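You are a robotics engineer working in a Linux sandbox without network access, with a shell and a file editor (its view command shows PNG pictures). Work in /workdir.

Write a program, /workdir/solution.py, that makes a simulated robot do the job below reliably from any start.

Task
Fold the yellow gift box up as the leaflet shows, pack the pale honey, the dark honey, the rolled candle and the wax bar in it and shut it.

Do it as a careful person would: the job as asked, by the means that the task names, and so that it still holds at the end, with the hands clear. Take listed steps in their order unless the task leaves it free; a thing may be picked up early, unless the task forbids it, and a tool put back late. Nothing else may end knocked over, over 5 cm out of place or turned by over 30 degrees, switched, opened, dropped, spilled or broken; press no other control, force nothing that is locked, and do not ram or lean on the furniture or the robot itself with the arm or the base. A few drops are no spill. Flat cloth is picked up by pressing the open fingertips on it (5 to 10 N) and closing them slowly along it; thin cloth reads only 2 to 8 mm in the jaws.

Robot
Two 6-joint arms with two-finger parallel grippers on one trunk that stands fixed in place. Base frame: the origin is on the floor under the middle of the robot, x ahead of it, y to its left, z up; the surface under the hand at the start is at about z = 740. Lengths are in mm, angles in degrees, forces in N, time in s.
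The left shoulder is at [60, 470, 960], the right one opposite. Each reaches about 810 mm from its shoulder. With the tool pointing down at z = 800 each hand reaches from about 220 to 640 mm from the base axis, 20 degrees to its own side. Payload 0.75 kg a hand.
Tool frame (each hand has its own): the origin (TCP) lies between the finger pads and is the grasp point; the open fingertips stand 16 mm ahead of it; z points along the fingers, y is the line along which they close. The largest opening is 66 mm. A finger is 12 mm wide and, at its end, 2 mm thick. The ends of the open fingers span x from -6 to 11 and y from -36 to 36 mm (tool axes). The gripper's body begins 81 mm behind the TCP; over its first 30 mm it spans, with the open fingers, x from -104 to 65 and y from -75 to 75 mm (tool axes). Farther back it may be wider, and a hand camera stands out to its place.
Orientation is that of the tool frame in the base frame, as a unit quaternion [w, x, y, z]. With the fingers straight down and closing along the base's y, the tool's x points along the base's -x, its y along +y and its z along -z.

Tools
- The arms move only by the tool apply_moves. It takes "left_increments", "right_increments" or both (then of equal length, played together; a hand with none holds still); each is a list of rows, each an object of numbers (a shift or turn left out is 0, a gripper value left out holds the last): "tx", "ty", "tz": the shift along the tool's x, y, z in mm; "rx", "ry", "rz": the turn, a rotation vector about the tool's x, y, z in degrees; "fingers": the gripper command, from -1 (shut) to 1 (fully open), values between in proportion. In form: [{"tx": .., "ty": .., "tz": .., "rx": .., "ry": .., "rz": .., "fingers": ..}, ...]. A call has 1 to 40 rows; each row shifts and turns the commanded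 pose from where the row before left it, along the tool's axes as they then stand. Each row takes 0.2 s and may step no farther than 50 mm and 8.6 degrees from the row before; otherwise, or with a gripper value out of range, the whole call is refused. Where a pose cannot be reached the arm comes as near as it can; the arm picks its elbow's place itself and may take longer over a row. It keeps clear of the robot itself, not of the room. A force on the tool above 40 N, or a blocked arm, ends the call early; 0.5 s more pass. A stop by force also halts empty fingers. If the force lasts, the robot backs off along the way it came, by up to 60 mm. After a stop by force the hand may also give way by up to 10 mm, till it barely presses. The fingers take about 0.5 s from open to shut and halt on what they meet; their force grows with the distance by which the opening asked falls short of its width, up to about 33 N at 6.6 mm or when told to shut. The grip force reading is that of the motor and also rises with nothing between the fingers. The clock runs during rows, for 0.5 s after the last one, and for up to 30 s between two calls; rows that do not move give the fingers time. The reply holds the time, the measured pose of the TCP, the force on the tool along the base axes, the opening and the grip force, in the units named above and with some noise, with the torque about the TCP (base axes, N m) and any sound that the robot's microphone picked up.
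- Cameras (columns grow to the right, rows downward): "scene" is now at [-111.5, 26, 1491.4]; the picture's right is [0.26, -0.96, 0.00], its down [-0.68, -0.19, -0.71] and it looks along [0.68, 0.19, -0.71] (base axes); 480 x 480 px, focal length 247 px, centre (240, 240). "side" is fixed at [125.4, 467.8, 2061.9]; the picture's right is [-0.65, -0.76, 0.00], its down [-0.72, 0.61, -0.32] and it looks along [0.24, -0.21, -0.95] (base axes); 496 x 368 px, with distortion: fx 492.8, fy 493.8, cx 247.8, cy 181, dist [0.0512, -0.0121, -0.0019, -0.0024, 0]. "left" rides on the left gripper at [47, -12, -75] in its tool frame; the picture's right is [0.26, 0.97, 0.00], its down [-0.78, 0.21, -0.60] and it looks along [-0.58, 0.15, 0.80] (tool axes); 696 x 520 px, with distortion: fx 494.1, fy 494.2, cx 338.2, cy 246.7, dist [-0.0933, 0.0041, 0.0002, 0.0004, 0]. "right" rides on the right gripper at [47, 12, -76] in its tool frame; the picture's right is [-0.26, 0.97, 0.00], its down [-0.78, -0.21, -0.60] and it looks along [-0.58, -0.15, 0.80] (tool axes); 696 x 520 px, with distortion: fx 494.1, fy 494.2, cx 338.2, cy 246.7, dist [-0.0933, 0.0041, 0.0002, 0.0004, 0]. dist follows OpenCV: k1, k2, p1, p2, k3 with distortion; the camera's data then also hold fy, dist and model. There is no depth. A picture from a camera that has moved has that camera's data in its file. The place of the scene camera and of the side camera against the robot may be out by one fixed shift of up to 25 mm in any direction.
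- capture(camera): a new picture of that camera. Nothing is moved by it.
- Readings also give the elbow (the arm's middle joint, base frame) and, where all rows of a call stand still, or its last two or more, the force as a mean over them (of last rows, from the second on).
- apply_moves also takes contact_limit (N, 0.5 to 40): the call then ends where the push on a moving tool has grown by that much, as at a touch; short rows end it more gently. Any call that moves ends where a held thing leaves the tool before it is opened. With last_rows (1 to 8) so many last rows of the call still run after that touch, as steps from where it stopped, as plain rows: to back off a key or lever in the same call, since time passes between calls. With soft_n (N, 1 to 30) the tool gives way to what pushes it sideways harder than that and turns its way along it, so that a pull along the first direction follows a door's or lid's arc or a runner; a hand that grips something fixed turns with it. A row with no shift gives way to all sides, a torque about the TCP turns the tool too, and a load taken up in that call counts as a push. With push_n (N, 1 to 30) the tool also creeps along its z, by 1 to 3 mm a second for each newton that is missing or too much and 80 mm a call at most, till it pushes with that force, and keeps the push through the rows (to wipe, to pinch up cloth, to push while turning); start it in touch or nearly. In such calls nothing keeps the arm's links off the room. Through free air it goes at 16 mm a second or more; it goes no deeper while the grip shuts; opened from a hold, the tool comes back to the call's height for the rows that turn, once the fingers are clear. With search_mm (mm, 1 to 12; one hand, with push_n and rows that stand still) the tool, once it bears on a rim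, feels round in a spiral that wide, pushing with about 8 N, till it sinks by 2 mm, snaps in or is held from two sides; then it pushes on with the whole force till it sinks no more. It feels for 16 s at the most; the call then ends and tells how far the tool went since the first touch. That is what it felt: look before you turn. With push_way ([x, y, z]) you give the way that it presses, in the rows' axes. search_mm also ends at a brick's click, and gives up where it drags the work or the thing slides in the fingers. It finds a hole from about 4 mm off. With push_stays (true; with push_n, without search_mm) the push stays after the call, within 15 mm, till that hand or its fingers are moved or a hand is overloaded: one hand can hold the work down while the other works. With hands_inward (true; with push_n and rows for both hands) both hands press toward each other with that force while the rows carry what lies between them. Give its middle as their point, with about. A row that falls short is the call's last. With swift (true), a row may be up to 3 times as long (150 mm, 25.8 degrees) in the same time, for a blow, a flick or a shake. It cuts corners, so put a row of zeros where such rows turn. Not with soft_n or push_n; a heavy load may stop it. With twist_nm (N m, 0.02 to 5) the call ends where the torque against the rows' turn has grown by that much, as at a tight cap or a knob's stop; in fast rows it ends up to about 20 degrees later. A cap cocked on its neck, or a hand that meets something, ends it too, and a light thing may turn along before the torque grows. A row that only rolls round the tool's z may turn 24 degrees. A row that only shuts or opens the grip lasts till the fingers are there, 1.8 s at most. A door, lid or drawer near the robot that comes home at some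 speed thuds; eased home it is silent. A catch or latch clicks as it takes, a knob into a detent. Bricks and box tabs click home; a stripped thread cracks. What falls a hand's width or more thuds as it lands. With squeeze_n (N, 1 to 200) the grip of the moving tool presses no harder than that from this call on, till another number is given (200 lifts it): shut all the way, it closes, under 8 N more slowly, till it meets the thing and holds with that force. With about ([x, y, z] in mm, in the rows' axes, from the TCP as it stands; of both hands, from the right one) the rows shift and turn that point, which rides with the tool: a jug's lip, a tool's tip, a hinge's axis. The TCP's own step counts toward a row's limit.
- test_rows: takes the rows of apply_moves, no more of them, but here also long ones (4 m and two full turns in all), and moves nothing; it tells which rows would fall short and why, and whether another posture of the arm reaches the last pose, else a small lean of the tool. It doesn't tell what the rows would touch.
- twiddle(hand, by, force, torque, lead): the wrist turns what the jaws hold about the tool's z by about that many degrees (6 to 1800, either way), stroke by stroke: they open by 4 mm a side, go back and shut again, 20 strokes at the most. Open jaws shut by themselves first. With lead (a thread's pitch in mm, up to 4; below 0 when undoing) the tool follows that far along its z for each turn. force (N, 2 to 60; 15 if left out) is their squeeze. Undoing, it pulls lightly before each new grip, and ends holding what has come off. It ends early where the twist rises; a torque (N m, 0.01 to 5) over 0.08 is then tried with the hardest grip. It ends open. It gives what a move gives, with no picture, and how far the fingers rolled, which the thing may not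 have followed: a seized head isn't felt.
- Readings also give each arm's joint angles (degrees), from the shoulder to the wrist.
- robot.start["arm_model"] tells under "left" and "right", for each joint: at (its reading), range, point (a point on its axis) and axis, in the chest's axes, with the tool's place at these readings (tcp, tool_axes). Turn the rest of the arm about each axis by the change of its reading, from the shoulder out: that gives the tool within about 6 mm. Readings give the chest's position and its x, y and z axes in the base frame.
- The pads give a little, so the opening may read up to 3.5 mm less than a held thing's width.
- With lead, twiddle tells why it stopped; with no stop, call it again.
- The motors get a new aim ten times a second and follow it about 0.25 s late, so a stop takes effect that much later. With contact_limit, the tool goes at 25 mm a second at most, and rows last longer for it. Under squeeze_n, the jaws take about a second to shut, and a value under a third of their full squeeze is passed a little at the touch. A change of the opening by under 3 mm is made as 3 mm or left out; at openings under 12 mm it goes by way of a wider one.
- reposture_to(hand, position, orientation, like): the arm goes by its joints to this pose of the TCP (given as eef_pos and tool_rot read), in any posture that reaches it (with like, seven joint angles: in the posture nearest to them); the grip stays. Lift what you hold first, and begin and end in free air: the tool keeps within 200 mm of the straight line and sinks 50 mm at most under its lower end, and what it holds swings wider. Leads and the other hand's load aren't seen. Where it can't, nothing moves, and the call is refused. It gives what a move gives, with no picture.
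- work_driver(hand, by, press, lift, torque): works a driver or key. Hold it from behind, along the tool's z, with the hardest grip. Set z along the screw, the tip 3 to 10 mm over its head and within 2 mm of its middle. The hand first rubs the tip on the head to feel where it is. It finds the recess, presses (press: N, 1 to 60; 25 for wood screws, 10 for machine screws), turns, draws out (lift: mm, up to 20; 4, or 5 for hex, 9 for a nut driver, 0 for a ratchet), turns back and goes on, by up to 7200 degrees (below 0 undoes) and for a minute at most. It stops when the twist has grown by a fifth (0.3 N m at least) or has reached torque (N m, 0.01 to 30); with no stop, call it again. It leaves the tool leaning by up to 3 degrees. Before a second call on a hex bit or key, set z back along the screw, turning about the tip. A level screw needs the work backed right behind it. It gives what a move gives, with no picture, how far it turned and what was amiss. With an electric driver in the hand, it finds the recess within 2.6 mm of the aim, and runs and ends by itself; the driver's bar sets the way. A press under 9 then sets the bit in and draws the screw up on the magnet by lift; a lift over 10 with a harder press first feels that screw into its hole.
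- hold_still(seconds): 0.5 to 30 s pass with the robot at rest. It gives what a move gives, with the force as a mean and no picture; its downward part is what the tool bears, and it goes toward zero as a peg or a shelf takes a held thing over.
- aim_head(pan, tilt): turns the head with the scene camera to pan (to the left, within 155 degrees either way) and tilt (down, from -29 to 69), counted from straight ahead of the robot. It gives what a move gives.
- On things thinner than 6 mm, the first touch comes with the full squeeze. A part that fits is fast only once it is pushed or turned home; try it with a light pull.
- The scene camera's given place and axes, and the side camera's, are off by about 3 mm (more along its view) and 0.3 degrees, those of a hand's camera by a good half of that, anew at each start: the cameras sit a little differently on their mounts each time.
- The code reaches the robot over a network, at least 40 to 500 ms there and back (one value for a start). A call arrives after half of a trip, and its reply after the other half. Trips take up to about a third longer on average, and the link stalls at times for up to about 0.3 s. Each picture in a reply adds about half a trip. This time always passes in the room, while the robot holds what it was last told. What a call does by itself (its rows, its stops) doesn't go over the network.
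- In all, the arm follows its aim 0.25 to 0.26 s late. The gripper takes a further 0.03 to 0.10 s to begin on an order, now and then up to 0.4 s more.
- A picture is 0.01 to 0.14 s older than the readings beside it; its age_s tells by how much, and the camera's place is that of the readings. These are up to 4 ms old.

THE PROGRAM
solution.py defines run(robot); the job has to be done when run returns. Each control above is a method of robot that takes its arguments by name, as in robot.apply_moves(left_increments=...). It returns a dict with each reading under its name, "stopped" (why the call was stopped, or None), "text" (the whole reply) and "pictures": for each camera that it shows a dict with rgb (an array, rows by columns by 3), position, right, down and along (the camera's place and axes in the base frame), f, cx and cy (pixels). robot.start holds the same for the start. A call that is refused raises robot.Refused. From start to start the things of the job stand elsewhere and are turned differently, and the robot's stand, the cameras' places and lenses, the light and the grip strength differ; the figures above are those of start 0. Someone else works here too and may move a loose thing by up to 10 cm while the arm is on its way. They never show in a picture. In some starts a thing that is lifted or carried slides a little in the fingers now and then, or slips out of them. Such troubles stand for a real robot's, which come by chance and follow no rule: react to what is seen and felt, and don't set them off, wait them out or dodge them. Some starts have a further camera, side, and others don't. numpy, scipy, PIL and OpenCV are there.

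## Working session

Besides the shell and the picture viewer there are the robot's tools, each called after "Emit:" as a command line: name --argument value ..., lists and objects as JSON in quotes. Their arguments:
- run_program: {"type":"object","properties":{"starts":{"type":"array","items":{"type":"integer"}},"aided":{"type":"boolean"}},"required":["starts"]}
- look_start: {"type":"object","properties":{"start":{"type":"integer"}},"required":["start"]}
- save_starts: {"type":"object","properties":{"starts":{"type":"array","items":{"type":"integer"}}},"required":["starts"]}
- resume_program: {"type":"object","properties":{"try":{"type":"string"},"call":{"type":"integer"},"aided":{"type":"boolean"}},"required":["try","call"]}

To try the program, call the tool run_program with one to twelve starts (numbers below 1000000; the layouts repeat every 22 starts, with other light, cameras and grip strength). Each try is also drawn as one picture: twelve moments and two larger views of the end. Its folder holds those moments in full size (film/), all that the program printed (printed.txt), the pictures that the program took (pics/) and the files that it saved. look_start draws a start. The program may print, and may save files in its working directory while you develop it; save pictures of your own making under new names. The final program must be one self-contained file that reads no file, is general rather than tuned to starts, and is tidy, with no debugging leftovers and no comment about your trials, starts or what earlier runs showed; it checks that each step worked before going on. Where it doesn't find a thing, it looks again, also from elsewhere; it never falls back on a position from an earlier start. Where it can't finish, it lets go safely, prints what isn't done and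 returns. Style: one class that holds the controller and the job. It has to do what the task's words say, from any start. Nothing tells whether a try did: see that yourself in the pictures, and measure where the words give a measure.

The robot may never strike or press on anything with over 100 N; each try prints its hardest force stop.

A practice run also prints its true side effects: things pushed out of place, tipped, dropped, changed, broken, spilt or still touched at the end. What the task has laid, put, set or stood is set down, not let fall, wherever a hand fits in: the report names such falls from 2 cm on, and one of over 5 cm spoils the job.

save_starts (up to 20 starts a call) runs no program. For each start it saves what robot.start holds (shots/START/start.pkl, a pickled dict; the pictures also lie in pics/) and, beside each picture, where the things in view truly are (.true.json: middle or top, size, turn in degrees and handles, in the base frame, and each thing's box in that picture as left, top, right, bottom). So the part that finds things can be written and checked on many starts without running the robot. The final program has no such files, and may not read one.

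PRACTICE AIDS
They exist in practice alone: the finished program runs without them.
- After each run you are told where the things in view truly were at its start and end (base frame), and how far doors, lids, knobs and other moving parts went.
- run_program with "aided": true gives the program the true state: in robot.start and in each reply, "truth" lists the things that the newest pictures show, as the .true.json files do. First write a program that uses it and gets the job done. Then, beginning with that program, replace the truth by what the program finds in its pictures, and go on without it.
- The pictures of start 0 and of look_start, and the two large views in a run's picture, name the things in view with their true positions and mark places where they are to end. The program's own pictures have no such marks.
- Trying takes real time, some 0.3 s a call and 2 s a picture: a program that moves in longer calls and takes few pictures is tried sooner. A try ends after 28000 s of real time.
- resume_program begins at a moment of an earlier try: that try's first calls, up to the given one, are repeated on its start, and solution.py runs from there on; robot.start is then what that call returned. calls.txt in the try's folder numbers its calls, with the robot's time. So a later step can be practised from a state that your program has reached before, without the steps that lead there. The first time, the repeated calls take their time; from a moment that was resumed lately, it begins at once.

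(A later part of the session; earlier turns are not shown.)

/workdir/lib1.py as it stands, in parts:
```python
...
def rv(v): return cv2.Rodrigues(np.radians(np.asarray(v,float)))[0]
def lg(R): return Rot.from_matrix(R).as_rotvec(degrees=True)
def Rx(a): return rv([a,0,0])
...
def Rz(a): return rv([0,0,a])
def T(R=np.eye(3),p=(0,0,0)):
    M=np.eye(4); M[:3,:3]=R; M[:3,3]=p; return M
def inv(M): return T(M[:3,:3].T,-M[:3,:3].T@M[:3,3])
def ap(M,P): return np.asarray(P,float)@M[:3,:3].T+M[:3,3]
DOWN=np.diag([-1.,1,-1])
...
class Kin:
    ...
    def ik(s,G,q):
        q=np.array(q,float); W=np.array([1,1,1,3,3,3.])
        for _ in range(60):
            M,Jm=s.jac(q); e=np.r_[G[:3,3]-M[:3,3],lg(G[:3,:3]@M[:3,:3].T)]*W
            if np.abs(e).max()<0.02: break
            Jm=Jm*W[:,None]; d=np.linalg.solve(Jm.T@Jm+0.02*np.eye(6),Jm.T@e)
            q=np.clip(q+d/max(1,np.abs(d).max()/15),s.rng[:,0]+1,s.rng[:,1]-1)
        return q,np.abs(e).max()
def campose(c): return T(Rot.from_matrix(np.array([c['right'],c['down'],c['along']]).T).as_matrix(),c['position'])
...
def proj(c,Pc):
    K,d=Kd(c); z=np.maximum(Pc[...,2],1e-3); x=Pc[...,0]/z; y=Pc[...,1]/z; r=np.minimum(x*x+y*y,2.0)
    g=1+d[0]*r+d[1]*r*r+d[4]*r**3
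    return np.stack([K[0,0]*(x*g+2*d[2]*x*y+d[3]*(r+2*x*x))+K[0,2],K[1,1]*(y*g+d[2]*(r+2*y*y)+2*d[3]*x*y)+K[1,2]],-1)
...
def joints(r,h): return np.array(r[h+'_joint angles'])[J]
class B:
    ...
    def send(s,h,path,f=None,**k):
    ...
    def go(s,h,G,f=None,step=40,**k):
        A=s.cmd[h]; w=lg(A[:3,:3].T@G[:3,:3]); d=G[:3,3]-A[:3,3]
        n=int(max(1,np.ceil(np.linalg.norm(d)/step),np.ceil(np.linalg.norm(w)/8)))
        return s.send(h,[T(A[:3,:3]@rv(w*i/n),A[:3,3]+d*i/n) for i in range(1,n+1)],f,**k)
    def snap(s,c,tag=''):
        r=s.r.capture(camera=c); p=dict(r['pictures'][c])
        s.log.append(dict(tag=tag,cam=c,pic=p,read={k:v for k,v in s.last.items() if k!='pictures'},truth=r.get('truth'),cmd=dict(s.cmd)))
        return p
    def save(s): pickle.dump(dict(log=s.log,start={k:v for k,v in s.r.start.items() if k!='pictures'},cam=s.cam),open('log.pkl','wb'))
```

Emit:
run_program --starts '[0]' --aided true

```text
start 0: the program ran to its end; ended at 89 s after 43 calls; force stops 0; side effects: none; picture: runs/003_start0/film.png
truly, at the start (base frame, mm): yellow gift box middle [401.0, 294.0, 741.0], turned -104.0 degrees; pale honey middle [479.0, -148.0, 767.0], turned 146.0 degrees; yellow gift box inside top [405.0, 293.0, 743.0], turned -104.0 degrees; dark honey middle [413.0, -103.0, 767.0], turned 146.0 degrees; rolled candle middle [536.0, -65.0, 765.0], turned 146.0 degrees; wax bar middle [469.0, -20.0, 758.0], turned -124.0 degrees; yellow gift box right outer wall middle [370.0, 173.0, 741.0], turned to -0.0 degrees (shut 90.0, open 0.0); yellow gift box right front ear middle [288.0, 204.0, 741.0], turned to -0.0 degrees (shut 90.0, open 0.0); honey gift fittings board middle [474.0, -84.0, 744.0], turned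 146.0 degrees; yellow gift box right wall top middle [361.0, 139.0, 741.0], turned to 0.0 degrees (shut 90.0, open 0.0); yellow gift box front wall middle [316.0, 316.0, 741.0], turned to 0.0 degrees (shut 90.0, open 0.0); yellow gift box right back ear middle [456.0, 161.0, 741.0], turned to 0.0 degrees (shut 90.0, open 0.0); yellow gift box right inner wall middle [353.0, 106.0, 741.0], turned to 0.0 degrees (shut 90.0, open 0.0); yellow gift box back wall middle [486.0, 272.0, 741.0], turned to -0.0 degrees (shut 90.0, open 0.0); yellow gift box left front ear middle [345.0, 427.0, 741.0], turned to -0.0 degrees (shut 90.0, open 0.0); yellow gift box left outer wall middle [432.0, 415.0, 741.0], turned to -0.0 degrees (shut 90.0, open 0.0)
truly, at the end (base frame, mm): yellow gift box middle [401.0, 294.0, 741.0], turned -104.0 degrees; pale honey middle [479.0, -148.0, 767.0], turned 146.0 degrees; yellow gift box inside top [405.0, 293.0, 743.0], turned -104.0 degrees; dark honey middle [413.0, -103.0, 767.0], turned 146.0 degrees; rolled candle middle [536.0, -65.0, 765.0], turned 146.0 degrees; wax bar middle [469.0, -20.0, 758.0], turned -124.0 degrees; yellow gift box right inner wall middle [353.0, 106.0, 741.0], turned to 0.0 degrees (shut 90.0, open 0.0); yellow gift box right wall top middle [361.0, 139.0, 741.0], turned to 0.0 degrees (shut 90.0, open 0.0); yellow gift box right outer wall middle [370.0, 173.0, 741.0], turned to -0.0 degrees (shut 90.0, open 0.0); yellow gift box right back ear middle [456.0, 161.0, 741.0], turned to 0.0 degrees (shut 90.0, open 0.0); yellow gift box right front ear middle [288.0, 204.0, 741.0], turned to -0.0 degrees (shut 90.0, open 0.0); yellow gift box right lid wing middle [544.0, 149.0, 741.0], turned to 0.0 degrees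 (shut 90.0, open 0.0); yellow gift box back wall middle [486.0, 272.0, 741.0], turned to -0.0 degrees (shut 90.0, open 0.0); yellow gift box front wall middle [316.0, 316.0, 741.0], turned to 0.0 degrees (shut 90.0, open 0.0); yellow gift box left inner wall middle [449.0, 482.0, 741.0], turned to 0.0 degrees (shut 90.0, open 0.0); honey gift fittings board middle [474.0, -84.0, 744.0], turned 146.0 degrees
truly, parts that move: yellow gift box right outer wall turns from 90 (shut) to 0 (open) degrees: -0 at the start, -0 to -0 on the way, -0 at the end; yellow gift box right front ear turns from 90 (shut) to 0 (open) degrees: -0 at the start, -0 to -0 on the way, -0 at the end; yellow gift box right wall top turns from 90 (shut) to 0 (open) degrees: 0 at the start, 0 to 0 on the way, 0 at the end; yellow gift box front wall turns from 90 (shut) to 0 (open) degrees: 0 at the start, 0 to 0 on the way, 0 at the end; yellow gift box right back ear turns from 90 (shut) to 0 (open) degrees: 0 at the start, 0 to 0 on the way, 0 at the end; yellow gift box right inner wall turns from 90 (shut) to 0 (open) degrees: 0 at the start, 0 to 0 on the way, 0 at the end; yellow gift box back wall turns from 90 (shut) to 0 (open) degrees: -0 at the start, -0 to -0 on the way, -0 at the end; yellow gift box left front ear turns from 90 (shut) to 0 (open) degrees: -0 at the start, -0 to -0 on the way, -0 at the end
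right [ 66.5  67.6  18.9 -10.   65.4  14. ] [-0.1  2.2 -5.4  0.   3.3 -0. ] [-0.1  0.  -0.2]
right [ 62.1  46.2  59.3  10.3  47.8 -29.5] [ 0.2  1.4  0.5 -0.4  0.1  0.7] [ 0.2 -0.   0.1]
right [64.8 56.4 45.3 32.2 32.9 74.6] [-0.2 -1.1  1.  -0.3  0.   0.3] [ 0.5  0.7 -0.1]
right [ 57.9  57.9  37.7   4.7  56.1 -15.9] [-0.   1.8  0.2  0.3  0.5  0.3] [-0.3  0.5 -0.4]
right [ 58.3  48.   49.8   8.4  59.5 -35.3] [-0.2  1.6  0.3 -0.  -0.   0.5] [-0.2  0.5 -0.4]
right [65.5 45.2 63.8 17.6 33.5 46.4] [-0.3  1.5  0.1 -0.4  0.6  0.7] [-0.4 -0.1 -0.2]
right [ 48.5  44.   55.8  27.7  65.2 -58.2] [-0.2 -0.6  1.7  0.3 -0.3  0.2] [ 0.2 -0.2 -0.2]
right [ 70.1  59.3  21.3  -6.1  79.5 -18.2] [-0.1 -1.2  2.  -0.2 -0.6  0.5] [-0.5  0.  -0.7]
right [ 63.4  40.1  61.3  -2.1  54.4 -24. ] [ 0.   1.2  0.8 -0.3 -0.1  0.9] [ 0.1 -0.   0.3]
right [57.4 40.3 65.5 43.8 41.6 57.1] [-0.2  1.1  0.9 -0.1 -0.1 -0.1] [0.1 0.4 0.1]
right [60.7 50.4 57.7 40.  23.8 47.4] [-0.3 -1.6  1.9  0.4  0.3 -0.1] [-0.3  0.2  0.2]
right [ 65.2  32.5  79.7 -25.2  34.5 -49.2] [-0.2  1.4  0.   0.2  0.8  0.6] [-0.  0.  0.]
right [ 63.6  39.6  65.3  -6.6  41.3 -52.5] [-0.1 -1.   0.9 -0.3  0.2  0.2] [ 0.2 -0.2  0.3]
right [54.9 50.7 40.1 32.4 63.  51.7] [-0.1  1.2  1.1 -0.  -0.2 -0.1] [-0.2  0.2 -0.5]
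```

```bash
cd /workdir; ls runs/003_start0; head -20 runs/003_start0/printed.txt; python3 - <<'E'
import pickle,cv2,numpy as np
L=pickle.load(open('runs/003_start0/log.pkl','rb'))['log']
print(len(L),[l['cam'][0] for l in L])
ims=[cv2.resize(l['pic']['rgb'][...,::-1],(348,260),interpolation=cv2.INTER_AREA) for l in L]
while len(ims)%5: ims.append(ims[0]*0)
cv2.imwrite('v/a.png',np.vstack([np.hstack(ims[r:r+5]) for r in range(0,len(ims),5)]))
E
```

```text
calls.txt
film
film.png
log.pkl
pics
printed.txt
solution.py
right [ 66.5  67.6  18.9 -10.   65.4  14. ] [-0.1  2.2 -5.4  0.   3.3 -0. ] [-0.1  0.  -0.2]
right [ 62.1  46.2  59.3  10.3  47.8 -29.5] [ 0.2  1.4  0.5 -0.4  0.1  0.7] [ 0.2 -0.   0.1]
right [64.8 56.4 45.3 32.2 32.9 74.6] [-0.2 -1.1  1.  -0.3  0.   0.3] [ 0.5  0.7 -0.1]
right [ 57.9  57.9  37.7   4.7  56.1 -15.9] [-0.   1.8  0.2  0.3  0.5  0.3] [-0.3  0.5 -0.4]
right [ 58.3  48.   49.8   8.4  59.5 -35.3] [-0.2  1.6  0.3 -0.  -0.   0.5] [-0.2  0.5 -0.4]
right [65.5 45.2 63.8 17.6 33.5 46.4] [-0.3  1.5  0.1 -0.4  0.6  0.7] [-0.4 -0.1 -0.2]
right [ 48.5  44.   55.8  27.7  65.2 -58.2] [-0.2 -0.6  1.7  0.3 -0.3  0.2] [ 0.2 -0.2 -0.2]
right [ 70.1  59.3  21.3  -6.1  79.5 -18.2] [-0.1 -1.2  2.  -0.2 -0.6  0.5] [-0.5  0.  -0.7]
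right [ 63.4  40.1  61.3  -2.1  54.4 -24. ] [ 0.   1.2  0.8 -0.3 -0.1  0.9] [ 0.1 -0.   0.3]
right [57.4 40.3 65.5 43.8 41.6 57.1] [-0.2  1.1  0.9 -0.1 -0.1 -0.1] [0.1 0.4 0.1]
right [60.7 50.4 57.7 40.  23.8 47.4] [-0.3 -1.6  1.9  0.4  0.3 -0.1] [-0.3  0.2  0.2]
right [ 65.2  32.5  79.7 -25.2  34.5 -49.2] [-0.2  1.4  0.   0.2  0.8  0.6] [-0.  0.  0.]
right [ 63.6  39.6  65.3  -6.6  41.3 -52.5] [-0.1 -1.   0.9 -0.3  0.2  0.2] [ 0.2 -0.2  0.3]
right [54.9 50.7 40.1 32.4 63.  51.7] [-0.1  1.2  1.1 -0.  -0.2 -0.1] [-0.2  0.2 -0.5]
14 ['r', 'r', 'r', 'r', 'r', 'r', 'r', 'r', 'r', 'r', 'r', 'r', 'r', 'r']
```

View /workdir/v/a.png

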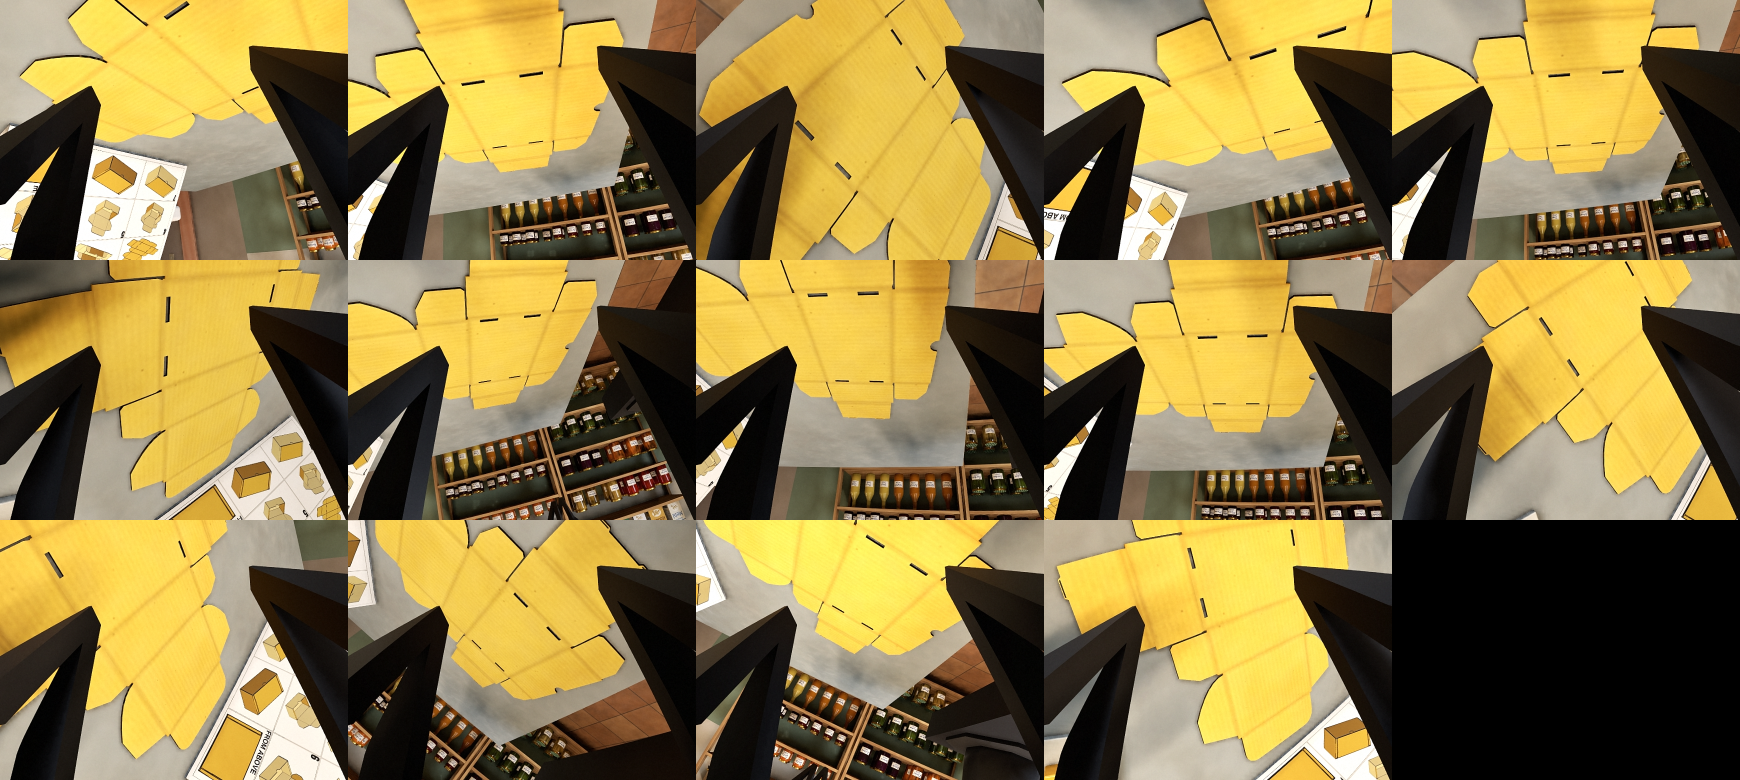

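```bash
cd /workdir; cat lib1.py > solution.py; cat >> solution.py <<'E'
def run(robot):
    b=B(robot); rng=np.random.default_rng(1)
    box=[t for t in robot.start['truth'] if t['name']=='yellow gift box'][0]; c=np.array(box['centre'])
    h='left';k=0; q=joints(b.last,h); tries=0
    while k<34 and tries<3000:
        tries+=1
        R=rv(np.r_[rng.uniform(-35,35,2),0])@Rz(rng.uniform(-170,110))@DOWN
        d=rng.uniform(220,380)
        tgt=c+np.r_[rng.uniform(-30,100),rng.uniform(-100,100),0]
        Rc=R@b.cam[h][:3,:3]; v=Rc@np.array([0,-.2,1]); v/=np.linalg.norm(v)
        if v[2]>-.55 or (k<12 and Rc[2,2]>-.94): continue
        G=T(Rc,tgt-d*v)@inv(b.cam[h])
        if G[2,3]<850 or G[0,3]<270 and G[2,3]<950 or G[0,3]>580: continue
        A=b.cmd[h]; w=lg(A[:3,:3].T@G[:3,:3]); ok=True; qq=q
        for i in range(1,9):
            qq,e=b.kin[h].ik(T(A[:3,:3]@rv(w*i/8),A[:3,3]+(G[:3,3]-A[:3,3])*i/8),qq)
            if e>.1 or qq[4]<20 or qq[4]>120 or abs(qq[5])>165 or qq[2]<25: ok=False;break
        if not ok: continue
        q=qq; b.go(h,G); b.snap(h,'cal'); k+=1
    b.go('left',T(DOWN,[400,150,950]))
    b.go('right',T(Rx(45)@Rz(90)@DOWN,[390,20,960]))
    for f in(1,-1):
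        for a in(0,45,90):
            b.go('left',T(Rz(a)@DOWN,[400,150,930]),f); b.send('left',[b.cmd['left']]*3); b.snap('right','fing')
    b.save()
E
```

```text
(no output)
```

Emit:
run_program --starts '[0]' --aided true

```text
start 0: the program ran to its end; ended at 157 s after 88 calls; force stops 0; side effects: none; picture: runs/004_start0/film.png
truly, at the start (base frame, mm): yellow gift box middle [401.0, 294.0, 741.0], turned -104.0 degrees; pale honey middle [479.0, -148.0, 767.0], turned 146.0 degrees; yellow gift box inside top [405.0, 293.0, 743.0], turned -104.0 degrees; dark honey middle [413.0, -103.0, 767.0], turned 146.0 degrees; rolled candle middle [536.0, -65.0, 765.0], turned 146.0 degrees; wax bar middle [469.0, -20.0, 758.0], turned -124.0 degrees; yellow gift box right outer wall middle [370.0, 173.0, 741.0], turned to -0.0 degrees (shut 90.0, open 0.0); yellow gift box right front ear middle [288.0, 204.0, 741.0], turned to -0.0 degrees (shut 90.0, open 0.0); honey gift fittings board middle [474.0, -84.0, 744.0], turned 146.0 degrees; yellow gift box right wall top middle [361.0, 139.0, 741.0], turned to 0.0 degrees (shut 90.0, open 0.0); yellow gift box front wall middle [316.0, 316.0, 741.0], turned to 0.0 degrees (shut 90.0, open 0.0); yellow gift box right back ear middle [456.0, 161.0, 741.0], turned to 0.0 degrees (shut 90.0, open 0.0); yellow gift box right inner wall middle [353.0, 106.0, 741.0], turned to 0.0 degrees (shut 90.0, open 0.0); yellow gift box back wall middle [486.0, 272.0, 741.0], turned to -0.0 degrees (shut 90.0, open 0.0); yellow gift box left front ear middle [345.0, 427.0, 741.0], turned to -0.0 degrees (shut 90.0, open 0.0); yellow gift box left outer wall middle [432.0, 415.0, 741.0], turned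 to -0.0 degrees (shut 90.0, open 0.0)
truly, at the end (base frame, mm): yellow gift box middle [401.0, 294.0, 741.0], turned -104.0 degrees; pale honey middle [479.0, -148.0, 767.0], turned 146.0 degrees; yellow gift box inside top [405.0, 293.0, 743.0], turned -104.0 degrees; dark honey middle [413.0, -103.0, 767.0], turned 146.0 degrees; rolled candle middle [536.0, -65.0, 765.0], turned 146.0 degrees; wax bar middle [469.0, -20.0, 758.0], turned -124.0 degrees; yellow gift box right outer wall middle [370.0, 173.0, 741.0], turned to -0.0 degrees (shut 90.0, open 0.0); yellow gift box right wall top middle [361.0, 139.0, 741.0], turned to 0.0 degrees (shut 90.0, open 0.0); yellow gift box right back ear middle [456.0, 161.0, 741.0], turned to 0.0 degrees (shut 90.0, open 0.0); yellow gift box right inner wall middle [353.0, 106.0, 741.0], turned to 0.0 degrees (shut 90.0, open 0.0); yellow gift box right front ear middle [288.0, 204.0, 741.0], turned to -0.0 degrees (shut 90.0, open 0.0); yellow gift box right lid wing middle [544.0, 149.0, 741.0], turned to 0.0 degrees (shut 90.0, open 0.0); yellow gift box back wall middle [486.0, 272.0, 741.0], turned to -0.0 degrees (shut 90.0, open 0.0); honey gift fittings board middle [474.0, -84.0, 744.0], turned 146.0 degrees; yellow gift box front wall middle [316.0, 316.0, 741.0], turned to 0.0 degrees (shut 90.0, open 0.0); yellow gift box lid middle [570.0, 251.0, 741.0], turned to -0.0 degrees (shut 90.0, open 0.0)
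truly, parts that move: yellow gift box right outer wall turns from 90 (shut) to 0 (open) degrees: -0 at the start, -0 to -0 on the way, -0 at the end; yellow gift box right front ear turns from 90 (shut) to 0 (open) degrees: -0 at the start, -0 to -0 on the way, -0 at the end; yellow gift box right wall top turns from 90 (shut) to 0 (open) degrees: 0 at the start, 0 to 0 on the way, 0 at the end; yellow gift box front wall turns from 90 (shut) to 0 (open) degrees: 0 at the start, 0 to 0 on the way, 0 at the end; yellow gift box right back ear turns from 90 (shut) to 0 (open) degrees: 0 at the start, 0 to 0 on the way, 0 at the end; yellow gift box right inner wall turns from 90 (shut) to 0 (open) degrees: 0 at the start, 0 to 0 on the way, 0 at the end; yellow gift box back wall turns from 90 (shut) to 0 (open) degrees: -0 at the start, -0 to -0 on the way, -0 at the end; yellow gift box left front ear turns from 90 (shut) to 0 (open) degrees: -0 at the start, -0 to -0 on the way, -0 at the end
```

```bash
cd /workdir; python3 - <<'E'
import pickle,cv2,numpy as np
L=pickle.load(open('runs/004_start0/log.pkl','rb'))['log']
print(len(L))
ims=[cv2.resize(l['pic']['rgb'][...,::-1],(348,260),interpolation=cv2.INTER_AREA) for l in L[:9]+L[-6:]]
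while len(ims)%5: ims.append(ims[0]*0)
cv2.imwrite('v/a.png',np.vstack([np.hstack(ims[r:r+5]) for r in range(0,len(ims),5)]))
E
```

```text
40
```

View /workdir/v/a.png

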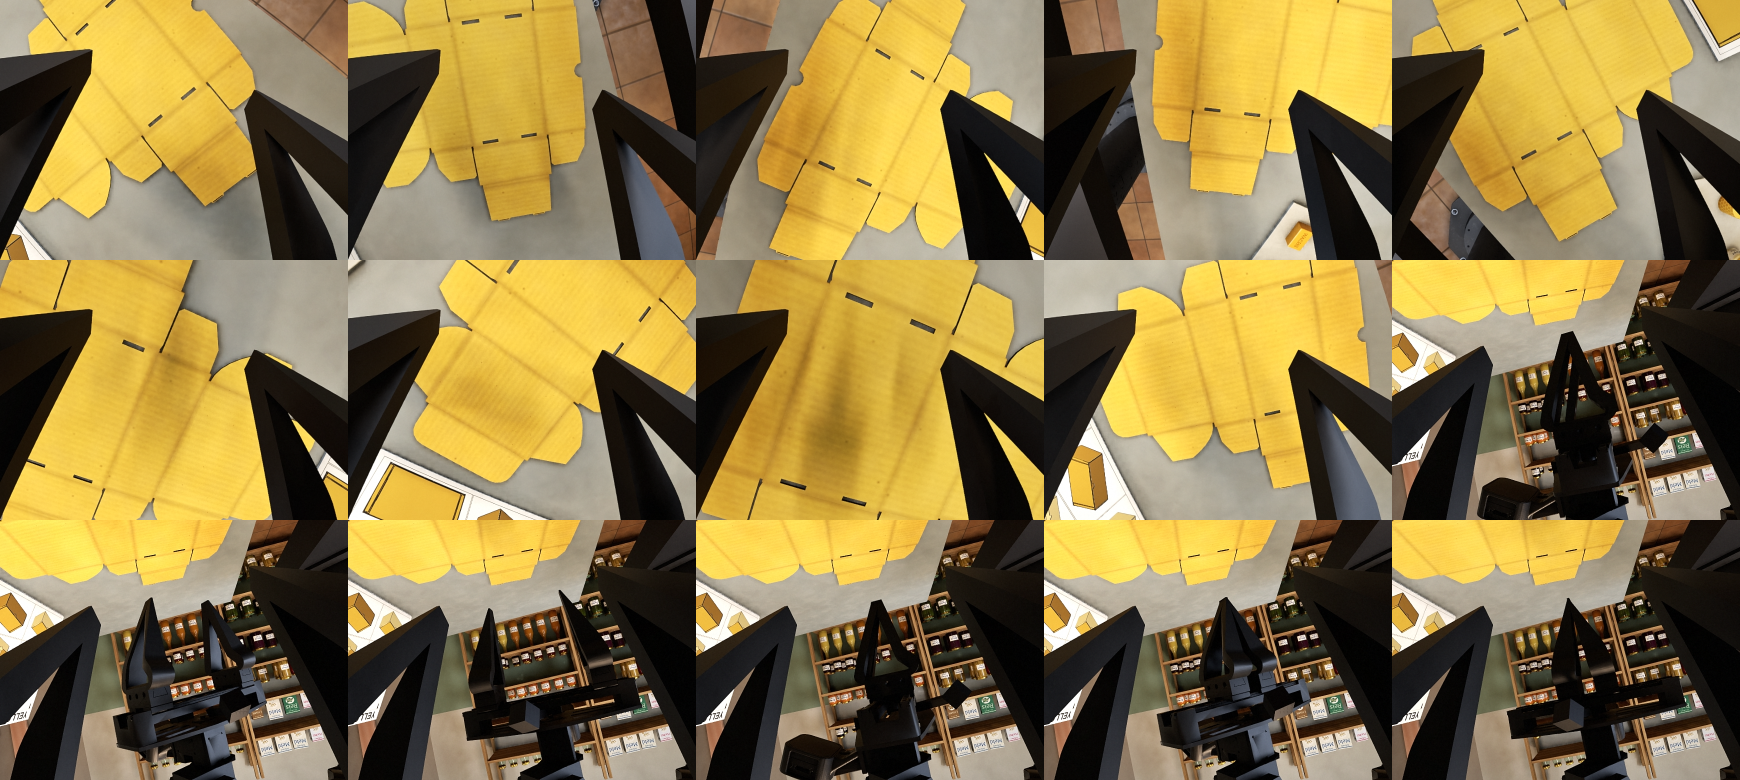

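```bash
cd /workdir; cat > t1.py <<'E'
from lib1 import *
D=pickle.load(open('runs/004_start0/log.pkl','rb')); L=D['log']
BOX=T(Rz(-14.3),[401,294,740])
def rect(pic,CB,x0,x1,y0,y1,s):
    X,Y=np.meshgrid(np.arange(x0,x1,1/s),np.arange(y1,y0,-1/s))
    P=ap(inv(CB),np.stack([X,Y,X*0+2.7],-1)); uv=proj(pic,P).astype(np.float32)
    return cv2.remap(pic['rgb'][...,::-1].copy(),uv[...,0],uv[...,1],cv2.INTER_CUBIC)
if __name__=='__main__':
    ims=[]
    for i in (1,2,6,8):
        p=L[i]['pic']; im=rect(p,inv(BOX)@campose(p),-150,310,-240,240,1.5)
        for x in(-56.5,56.5,119.5,229.2): cv2.line(im,(int((x+150)*1.5),0),(int((x+150)*1.5),720),(255,0,0),1)
        for y in(-93.3,93.3,156.3,-156.3): cv2.line(im,(0,int((240-y)*1.5)),(700,int((240-y)*1.5)),(255,0,0),1)
        ims.append(im)
    cv2.imwrite('v/a.png',np.vstack([np.hstack(ims[:2]),np.hstack(ims[2:])]))
E
python3 t1.py
```

```text
(no output)
```

View /workdir/v/a.png

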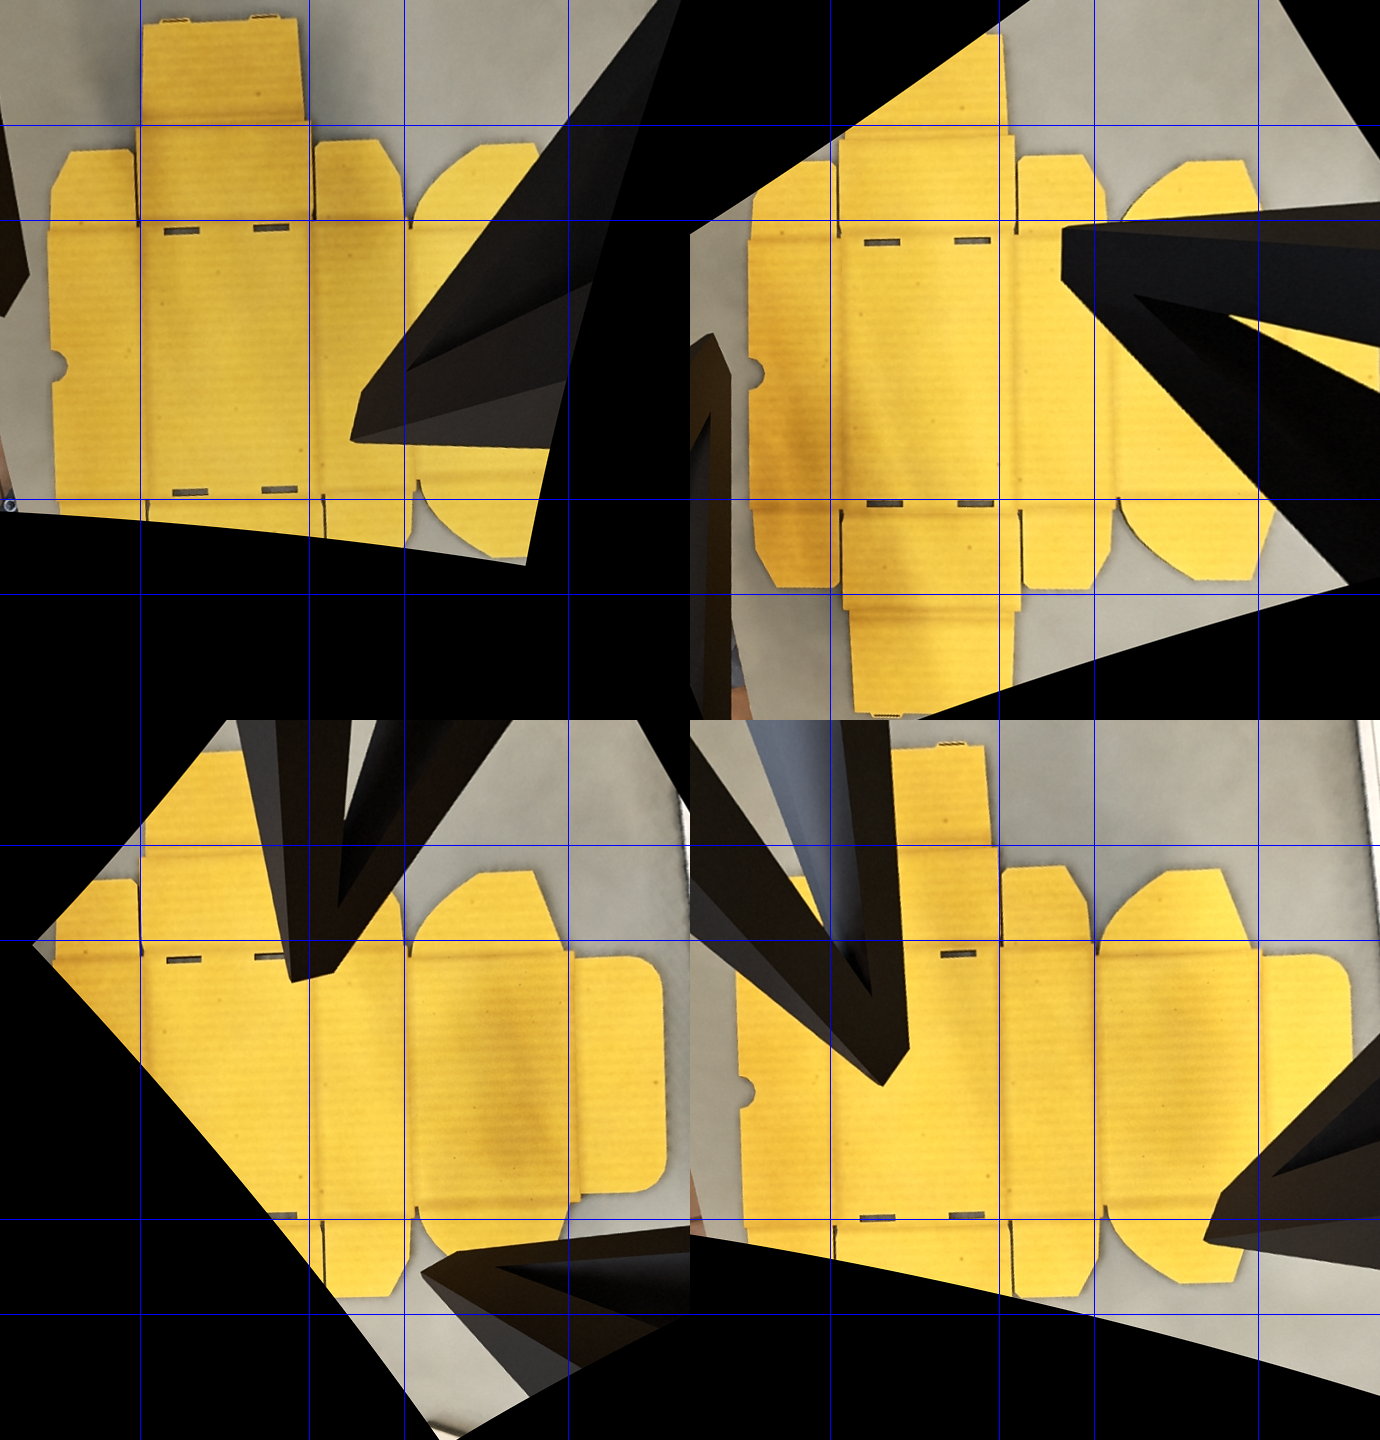

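```bash
cd /workdir; cat > t2.py <<'E'
from t1 import *
from scipy.optimize import least_squares
from scipy.ndimage import map_coordinates
L=[l for l in L if l['tag']=='cal']+pickle.load(open('runs/003_start0/log.pkl','rb'))['log']
def half():
    segs=[[(-119.3,12),(-119.3,89)],[(-117.5,92),(-117,118),(-104,141),(-64,141)],[(-58,144),(-58,155)],[(-54,164),(-51.5,225),(-42,225)],[(-18,225),(0,225)]]
    return segs
import sys,os
def edges(segs,step=4):
    P=[];N=[]
    for s in segs:
        s=np.array(s,float)
        for a,b in zip(s,s[1:]):
            d=b-a; l=np.linalg.norm(d); n=max(1,int(l/step)); 
            for t in (np.arange(n)+.5)/n: P.append(a+d*t); N.append([-d[1]/l,d[0]/l])
    P=np.array(P);N=np.array(N)
    P=np.r_[P,P*[1,-1]];N=np.r_[N,N*[1,-1]]
    return np.c_[P,np.full(len(P),2.8)],np.c_[N,np.zeros(len(N))]
def yel(rgb):
    f=rgb.astype(np.float32); return np.maximum(0,np.minimum(f[...,0],f[...,1]*1.15)-f[...,2])
def fingmask(rgb):
    d=(rgb.max(2)<110)&(yel(rgb)<45); d=cv2.morphologyEx(d.astype(np.uint8),cv2.MORPH_OPEN,np.ones((11,11),np.uint8))
    return cv2.dilate(d,np.ones((11,11),np.uint8))>0
def fit(pic,BC,P,N,radii=(30,15,8,4,3,3)):
    Y=cv2.GaussianBlur(yel(pic['rgb']),(0,0),.8); F=fingmask(pic['rgb']); H,W=Y.shape
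    for r in radii:
        u=proj(pic,ap(BC,P)); t=proj(pic,ap(BC,P+np.cross([0,0,1],N)))-u; n=np.c_[t[:,1],-t[:,0]]; n/=np.linalg.norm(n,axis=1)[:,None]
        n*=np.sign(((proj(pic,ap(BC,P+N))-u)*n).sum(1))[:,None]
        s=np.arange(-r-1,r+1.01,.5); S=u[:,None]+n[:,None]*s[None,:,None]
        v=map_coordinates(Y,[S[...,1],S[...,0]],order=1,mode='nearest'); g=v[:,:-4]-v[:,4:]; k=g.argmax(1); k=np.clip(k,1,g.shape[1]-2); i=np.arange(len(k))
        a,b,c=g[i,k-1],g[i,k],g[i,k+1]; off=s[k+2]+.5*np.clip((a-c)/(2*(a-2*b+c)-1e-9),-1,1); m=u+n*off[:,None]
        ok=(b>35)&(m[:,0]>4)&(m[:,0]<W-5)&(m[:,1]>4)&(m[:,1]<H-5)&(ap(BC,P)[:,2]>30)
        ok[ok]=~F[m[ok,1].astype(int),m[ok,0].astype(int)]
        f=lambda x:((proj(pic,ap(BC@T(rv(x[:3]),x[3:]),P[ok]))-m[ok])*n[ok]).sum(1)
        x=least_squares(lambda x:np.r_[f(x),x*.03],np.zeros(6),loss='cauchy',f_scale=max(.5,r/6)).x; e=f(x); BC=BC@T(rv(x[:3]),x[3:])
    return BC,e,ok
def slot(x0,x1,y0,y1): return [(x0,y0),(x1,y0),(x1,y1),(x0,y1),(x0,y0)]
SEG=[[(-119.3,14),(-119.3,88)],[(-117.5,93),(-117,118),(-104,141),(-65,141)],[(-58,144),(-58,155)],[(-54,165),(-51.5,225),(-43,225)],[(-17,225),(17,225)],[(43,225),(51.5,225),(54,165)],[(58,155),(58,144)],
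 [(65,141),(104,141),(117,118),(117.5,100)],[(170,136),(205,136),(222,87)],[(232,79),(268,79)],[(289,58),(289,0)],slot(18,42,85,89.5),slot(-42,-18,85,89.5)]
if __name__=='__main__':
    if os.path.exists('seg.py'): exec(open('seg.py').read())
    P,N=edges(SEG); st=[]; out=[]
    for l in L:
        p=l['pic']; BC,e,ok=fit(p,inv(campose(p))@BOX,P,N); out.append((BC,ok.sum(),np.median(abs(e))))
        if BC[2,2]<-.8:
            q=dict(p); im=p['rgb'].copy(); im[fingmask(im)]=0; q['rgb']=im
            r=rect(q,inv(BC),-130,300,-240,240,3); st+=[r[:720],r[720:][::-1]]
    print([(o[1],round(float(o[2]),2)) for o in out]); pickle.dump(out,open('poses.pkl','wb'))
    st=np.array(st); m=(st.max(3)>20)
    m=np.array([cv2.erode(k.astype(np.uint8),np.ones((1,1),np.uint8)) for k in m])
    im=(np.einsum('nhwc,nhw->hwc',st,m,dtype=np.float32)/(m.sum(0)[...,None]+1e-6)).astype(np.uint8); cv2.imwrite('v/mosaic.png',im)
    for x in range(-120,300,20):
        cv2.line(im,((x+130)*3,0),((x+130)*3,8),(255,0,0),1); cv2.putText(im,str(x),((x+130)*3-12,22),0,.4,(255,0,0))
    for y in range(0,240,20):
        cv2.line(im,(0,(240-y)*3),(8,(240-y)*3),(255,0,0),1); cv2.putText(im,str(y),(10,(240-y)*3+4),0,.4,(255,0,0))
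    for p in P[P[:,1]>0]: cv2.circle(im,(int((p[0]+130)*3*8),int((240-p[1])*3*8)),8,(0,0,255),-1,16,3)
    cv2.imwrite('v/a.png',im)
E
time python3 t2.py
```

```text
[(np.int64(183), 0.3), (np.int64(195), 0.31), (np.int64(249), 0.4), (np.int64(137), 0.22), (np.int64(204), 0.33), (np.int64(72), 0.2), (np.int64(137), 0.26), (np.int64(82), 0.22), (np.int64(189), 0.27), (np.int64(76), 0.17), (np.int64(130), 0.19), (np.int64(129), 0.27), (np.int64(137), 0.23), (np.int64(174), 0.22), (np.int64(129), 0.31), (np.int64(151), 0.24), (np.int64(183), 0.26), (np.int64(163), 0.28), (np.int64(156), 0.42), (np.int64(158), 0.29), (np.int64(243), 0.26), (np.int64(184), 0.26), (np.int64(107), 0.27), (np.int64(180), 0.24), (np.int64(189), 0.3), (np.int64(182), 0.34), (np.int64(147), 0.27), (np.int64(99), 0.09), (np.int64(184), 0.31), (np.int64(104), 0.19), (np.int64(116), 0.28), (np.int64(93), 0.31), (np.int64(159), 0.2), (np.int64(151), 0.28), (np.int64(132), 0.29), (np.int64(211), 0.33), (np.int64(170), 0.24), (np.int64(164), 0.25), (np.int64(209), 0.31), (np.int64(189), 0.29), (np.int64(221), 0.35), (np.int64(193), 0.25), (np.int64(251), 0.43), (np.int64(181), 0.27), (np.int64(163), 0.33), (np.int64(258), 0.3), (np.int64(208), 0.27), (np.int64(183), 0.27)]
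real	0m9.722s
user	0m7.954s
sys	0m1.223s
```

View /workdir/v/a.png

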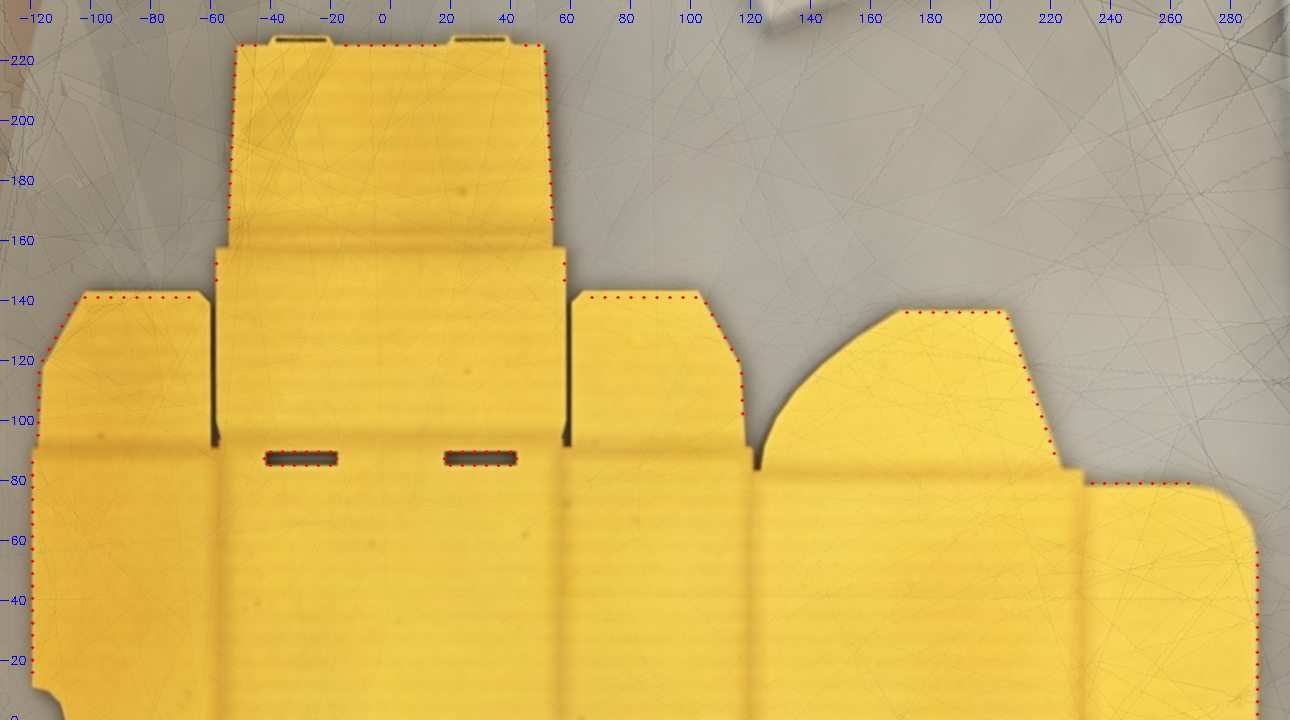

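```bash
cd /workdir; cat > t3.py <<'E'
import cv2,numpy as np
from scipy.ndimage import gaussian_filter1d as gf
im=cv2.imread('v/mosaic.png').astype(float); G=im[...,1]
Y=np.maximum(0,np.minimum(im[...,2],im[...,1]*1.15)-im[...,0])
def cx(x,y0,y1):
    v=gf(G[int((240-y1)*3):int((240-y0)*3)].mean(0),3); i=int((x+130)*3); k=i-7+v[i-7:i+8].argmin(); a,b,c=v[k-1:k+2]; return (k+(a-c)/(2*(a-2*b+c)))/3-130
def cy(y,x0,x1):
    v=gf(G[:,int((x0+130)*3):int((x1+130)*3)].mean(1),2); i=int((240-y)*3); k=i-7+v[i-7:i+8].argmin(); a,b,c=v[k-1:k+2]; return 240-(k+(a-c)/(2*(a-2*b+c)))/3
print([round(cx(x,10,70),1) for x in(-56.5,56.5,120,230)],[round(v,1) for v in(cy(94,-12,12),cy(157.5,-40,40),cy(164.5,-40,40),cy(90,-110,-70),cy(90,70,110),cy(82,140,210))])
cs,_=cv2.findContours(cv2.resize(Y,None,fx=4,fy=4,interpolation=cv2.INTER_LINEAR).__gt__(82).astype(np.uint8),cv2.RETR_CCOMP,cv2.CHAIN_APPROX_NONE)
for c in cs:
    if len(c)>300:
        p=cv2.approxPolyDP(c,5,True)[:,0]; p=(p+.5)/4-.5
        print([(round(float(a/3-130),1),round(float(240-b/3),1)) for a,b in p])
E
cat > seg.py <<'E'
SEG=[[(-119.3,14),(-119.3,88)],[(-117.5,93),(-116,118),(-102,143),(-65,143)],[(-58,145),(-58,155)],[(-54,165),(-51.5,225),(-43,225)],[(-17,225),(17,225)],[(43,225),(51.8,225),(54.3,165)],[(58.5,155),(58.5,145)],
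 [(65,143),(103,143),(117,118),(118,100)],[(170,136.7),(205.5,136.7),(223,87)],[(232,78.5),(268,78.5)],[(289,58),(289,0)],slot(18.3,42.3,85,89.5),slot(-41.7,-17.7,85,89.5)]
E
python3 t2.py | cut -c1-300; python3 t3.py
```

```text
[(np.int64(181), 0.2), (np.int64(193), 0.21), (np.int64(251), 0.22), (np.int64(137), 0.19), (np.int64(204), 0.24), (np.int64(77), 0.16), (np.int64(145), 0.16), (np.int64(88), 0.17), (np.int64(188), 0.14), (np.int64(78), 0.16), (np.int64(127), 0.15), (np.int64(127), 0.19), (np.int64(137), 0.16), (np.
[np.float64(-56.5), np.float64(57.0), np.float64(119.9), np.float64(230.3)] [np.float64(94.4), np.float64(157.0), np.float64(163.7), np.float64(90.6), np.float64(89.8), np.float64(82.0)]
[(-115.9, 117.5), (-117.4, 92.7), (-119.5, 89.3), (-119.5, 12.6), (-118.8, 11.0), (-114.0, 9.5), (-110.5, 6.1), (-108.5, 0.2), (289.1, 0.2), (289.1, 55.4), (286.7, 65.9), (281.8, 72.5), (274.5, 77.0), (266.4, 78.5), (232.8, 78.5), (231.9, 79.2), (231.6, 82.3), (230.7, 83.5), (224.8, 84.4), (206.5, 134.6), (204.9, 137.0), (170.2, 137.0), (158.4, 129.8), (144.7, 119.4), (135.1, 110.0), (128.5, 100.4), (124.7, 91.4), (123.6, 84.2), (122.2, 83.4), (121.3, 84.4), (121.0, 90.1), (118.5, 92.8), (117.0, 118.0), (103.3, 142.5), (102.0, 143.4), (98.5, 143.5), (65.0, 143.4), (61.2, 140.1), (60.5, 138.7), (60.5, 93.4), (60.0, 91.3), (58.4, 91.3), (57.5, 95.0), (58.9, 100.5), (58.9, 155.5), (58.1, 157.7), (55.3, 158.1), (54.5, 159.0), (51.5, 224.5), (50.6, 225.4), (42.0, 225.5), (38.7, 228.1), (37.8, 228.0), (37.5, 226.8), (22.9, 226.6), (22.4, 227.1), (23.0, 227.7), (21.4, 228.0), (19.4, 226.0), (17.5, 225.3), (-17.2, 225.4), (-18.5, 225.7), (-20.6, 228.0), (-21.7, 228.1), (-22.0, 226.5), (-37.0, 226.5), (-37.7, 227.0), (-37.5, 228.0), (-38.4, 228.0), (-41.3, 225.5), (-50.6, 225.0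), (-51.1, 223.9), (-52.9, 189.0), (-53.7, 159.5), (-54.4, 158.0), (-57.6, 157.5), (-58.1, 155.6), (-58.0, 100.7), (-56.5, 94.4), (-57.3, 91.4), (-59.0, 91.0), (-59.7, 92.4), (-59.9, 138.5), (-60.5, 139.8), (-64.0, 143.1), (-101.2, 143.2), (-102.5, 142.0)]
[(-41.4, 89.0), (-39.9, 89.7), (-18.8, 89.7), (-17.5, 89.1), (-17.5, 86.4), (-18.7, 85.0), (-40.6, 85.0), (-41.4, 85.8)]
[(18.3, 88.7), (19.4, 89.7), (41.5, 89.7), (42.2, 88.9), (42.2, 86.1), (41.1, 85.1), (19.5, 85.1), (18.5, 85.6)]
```

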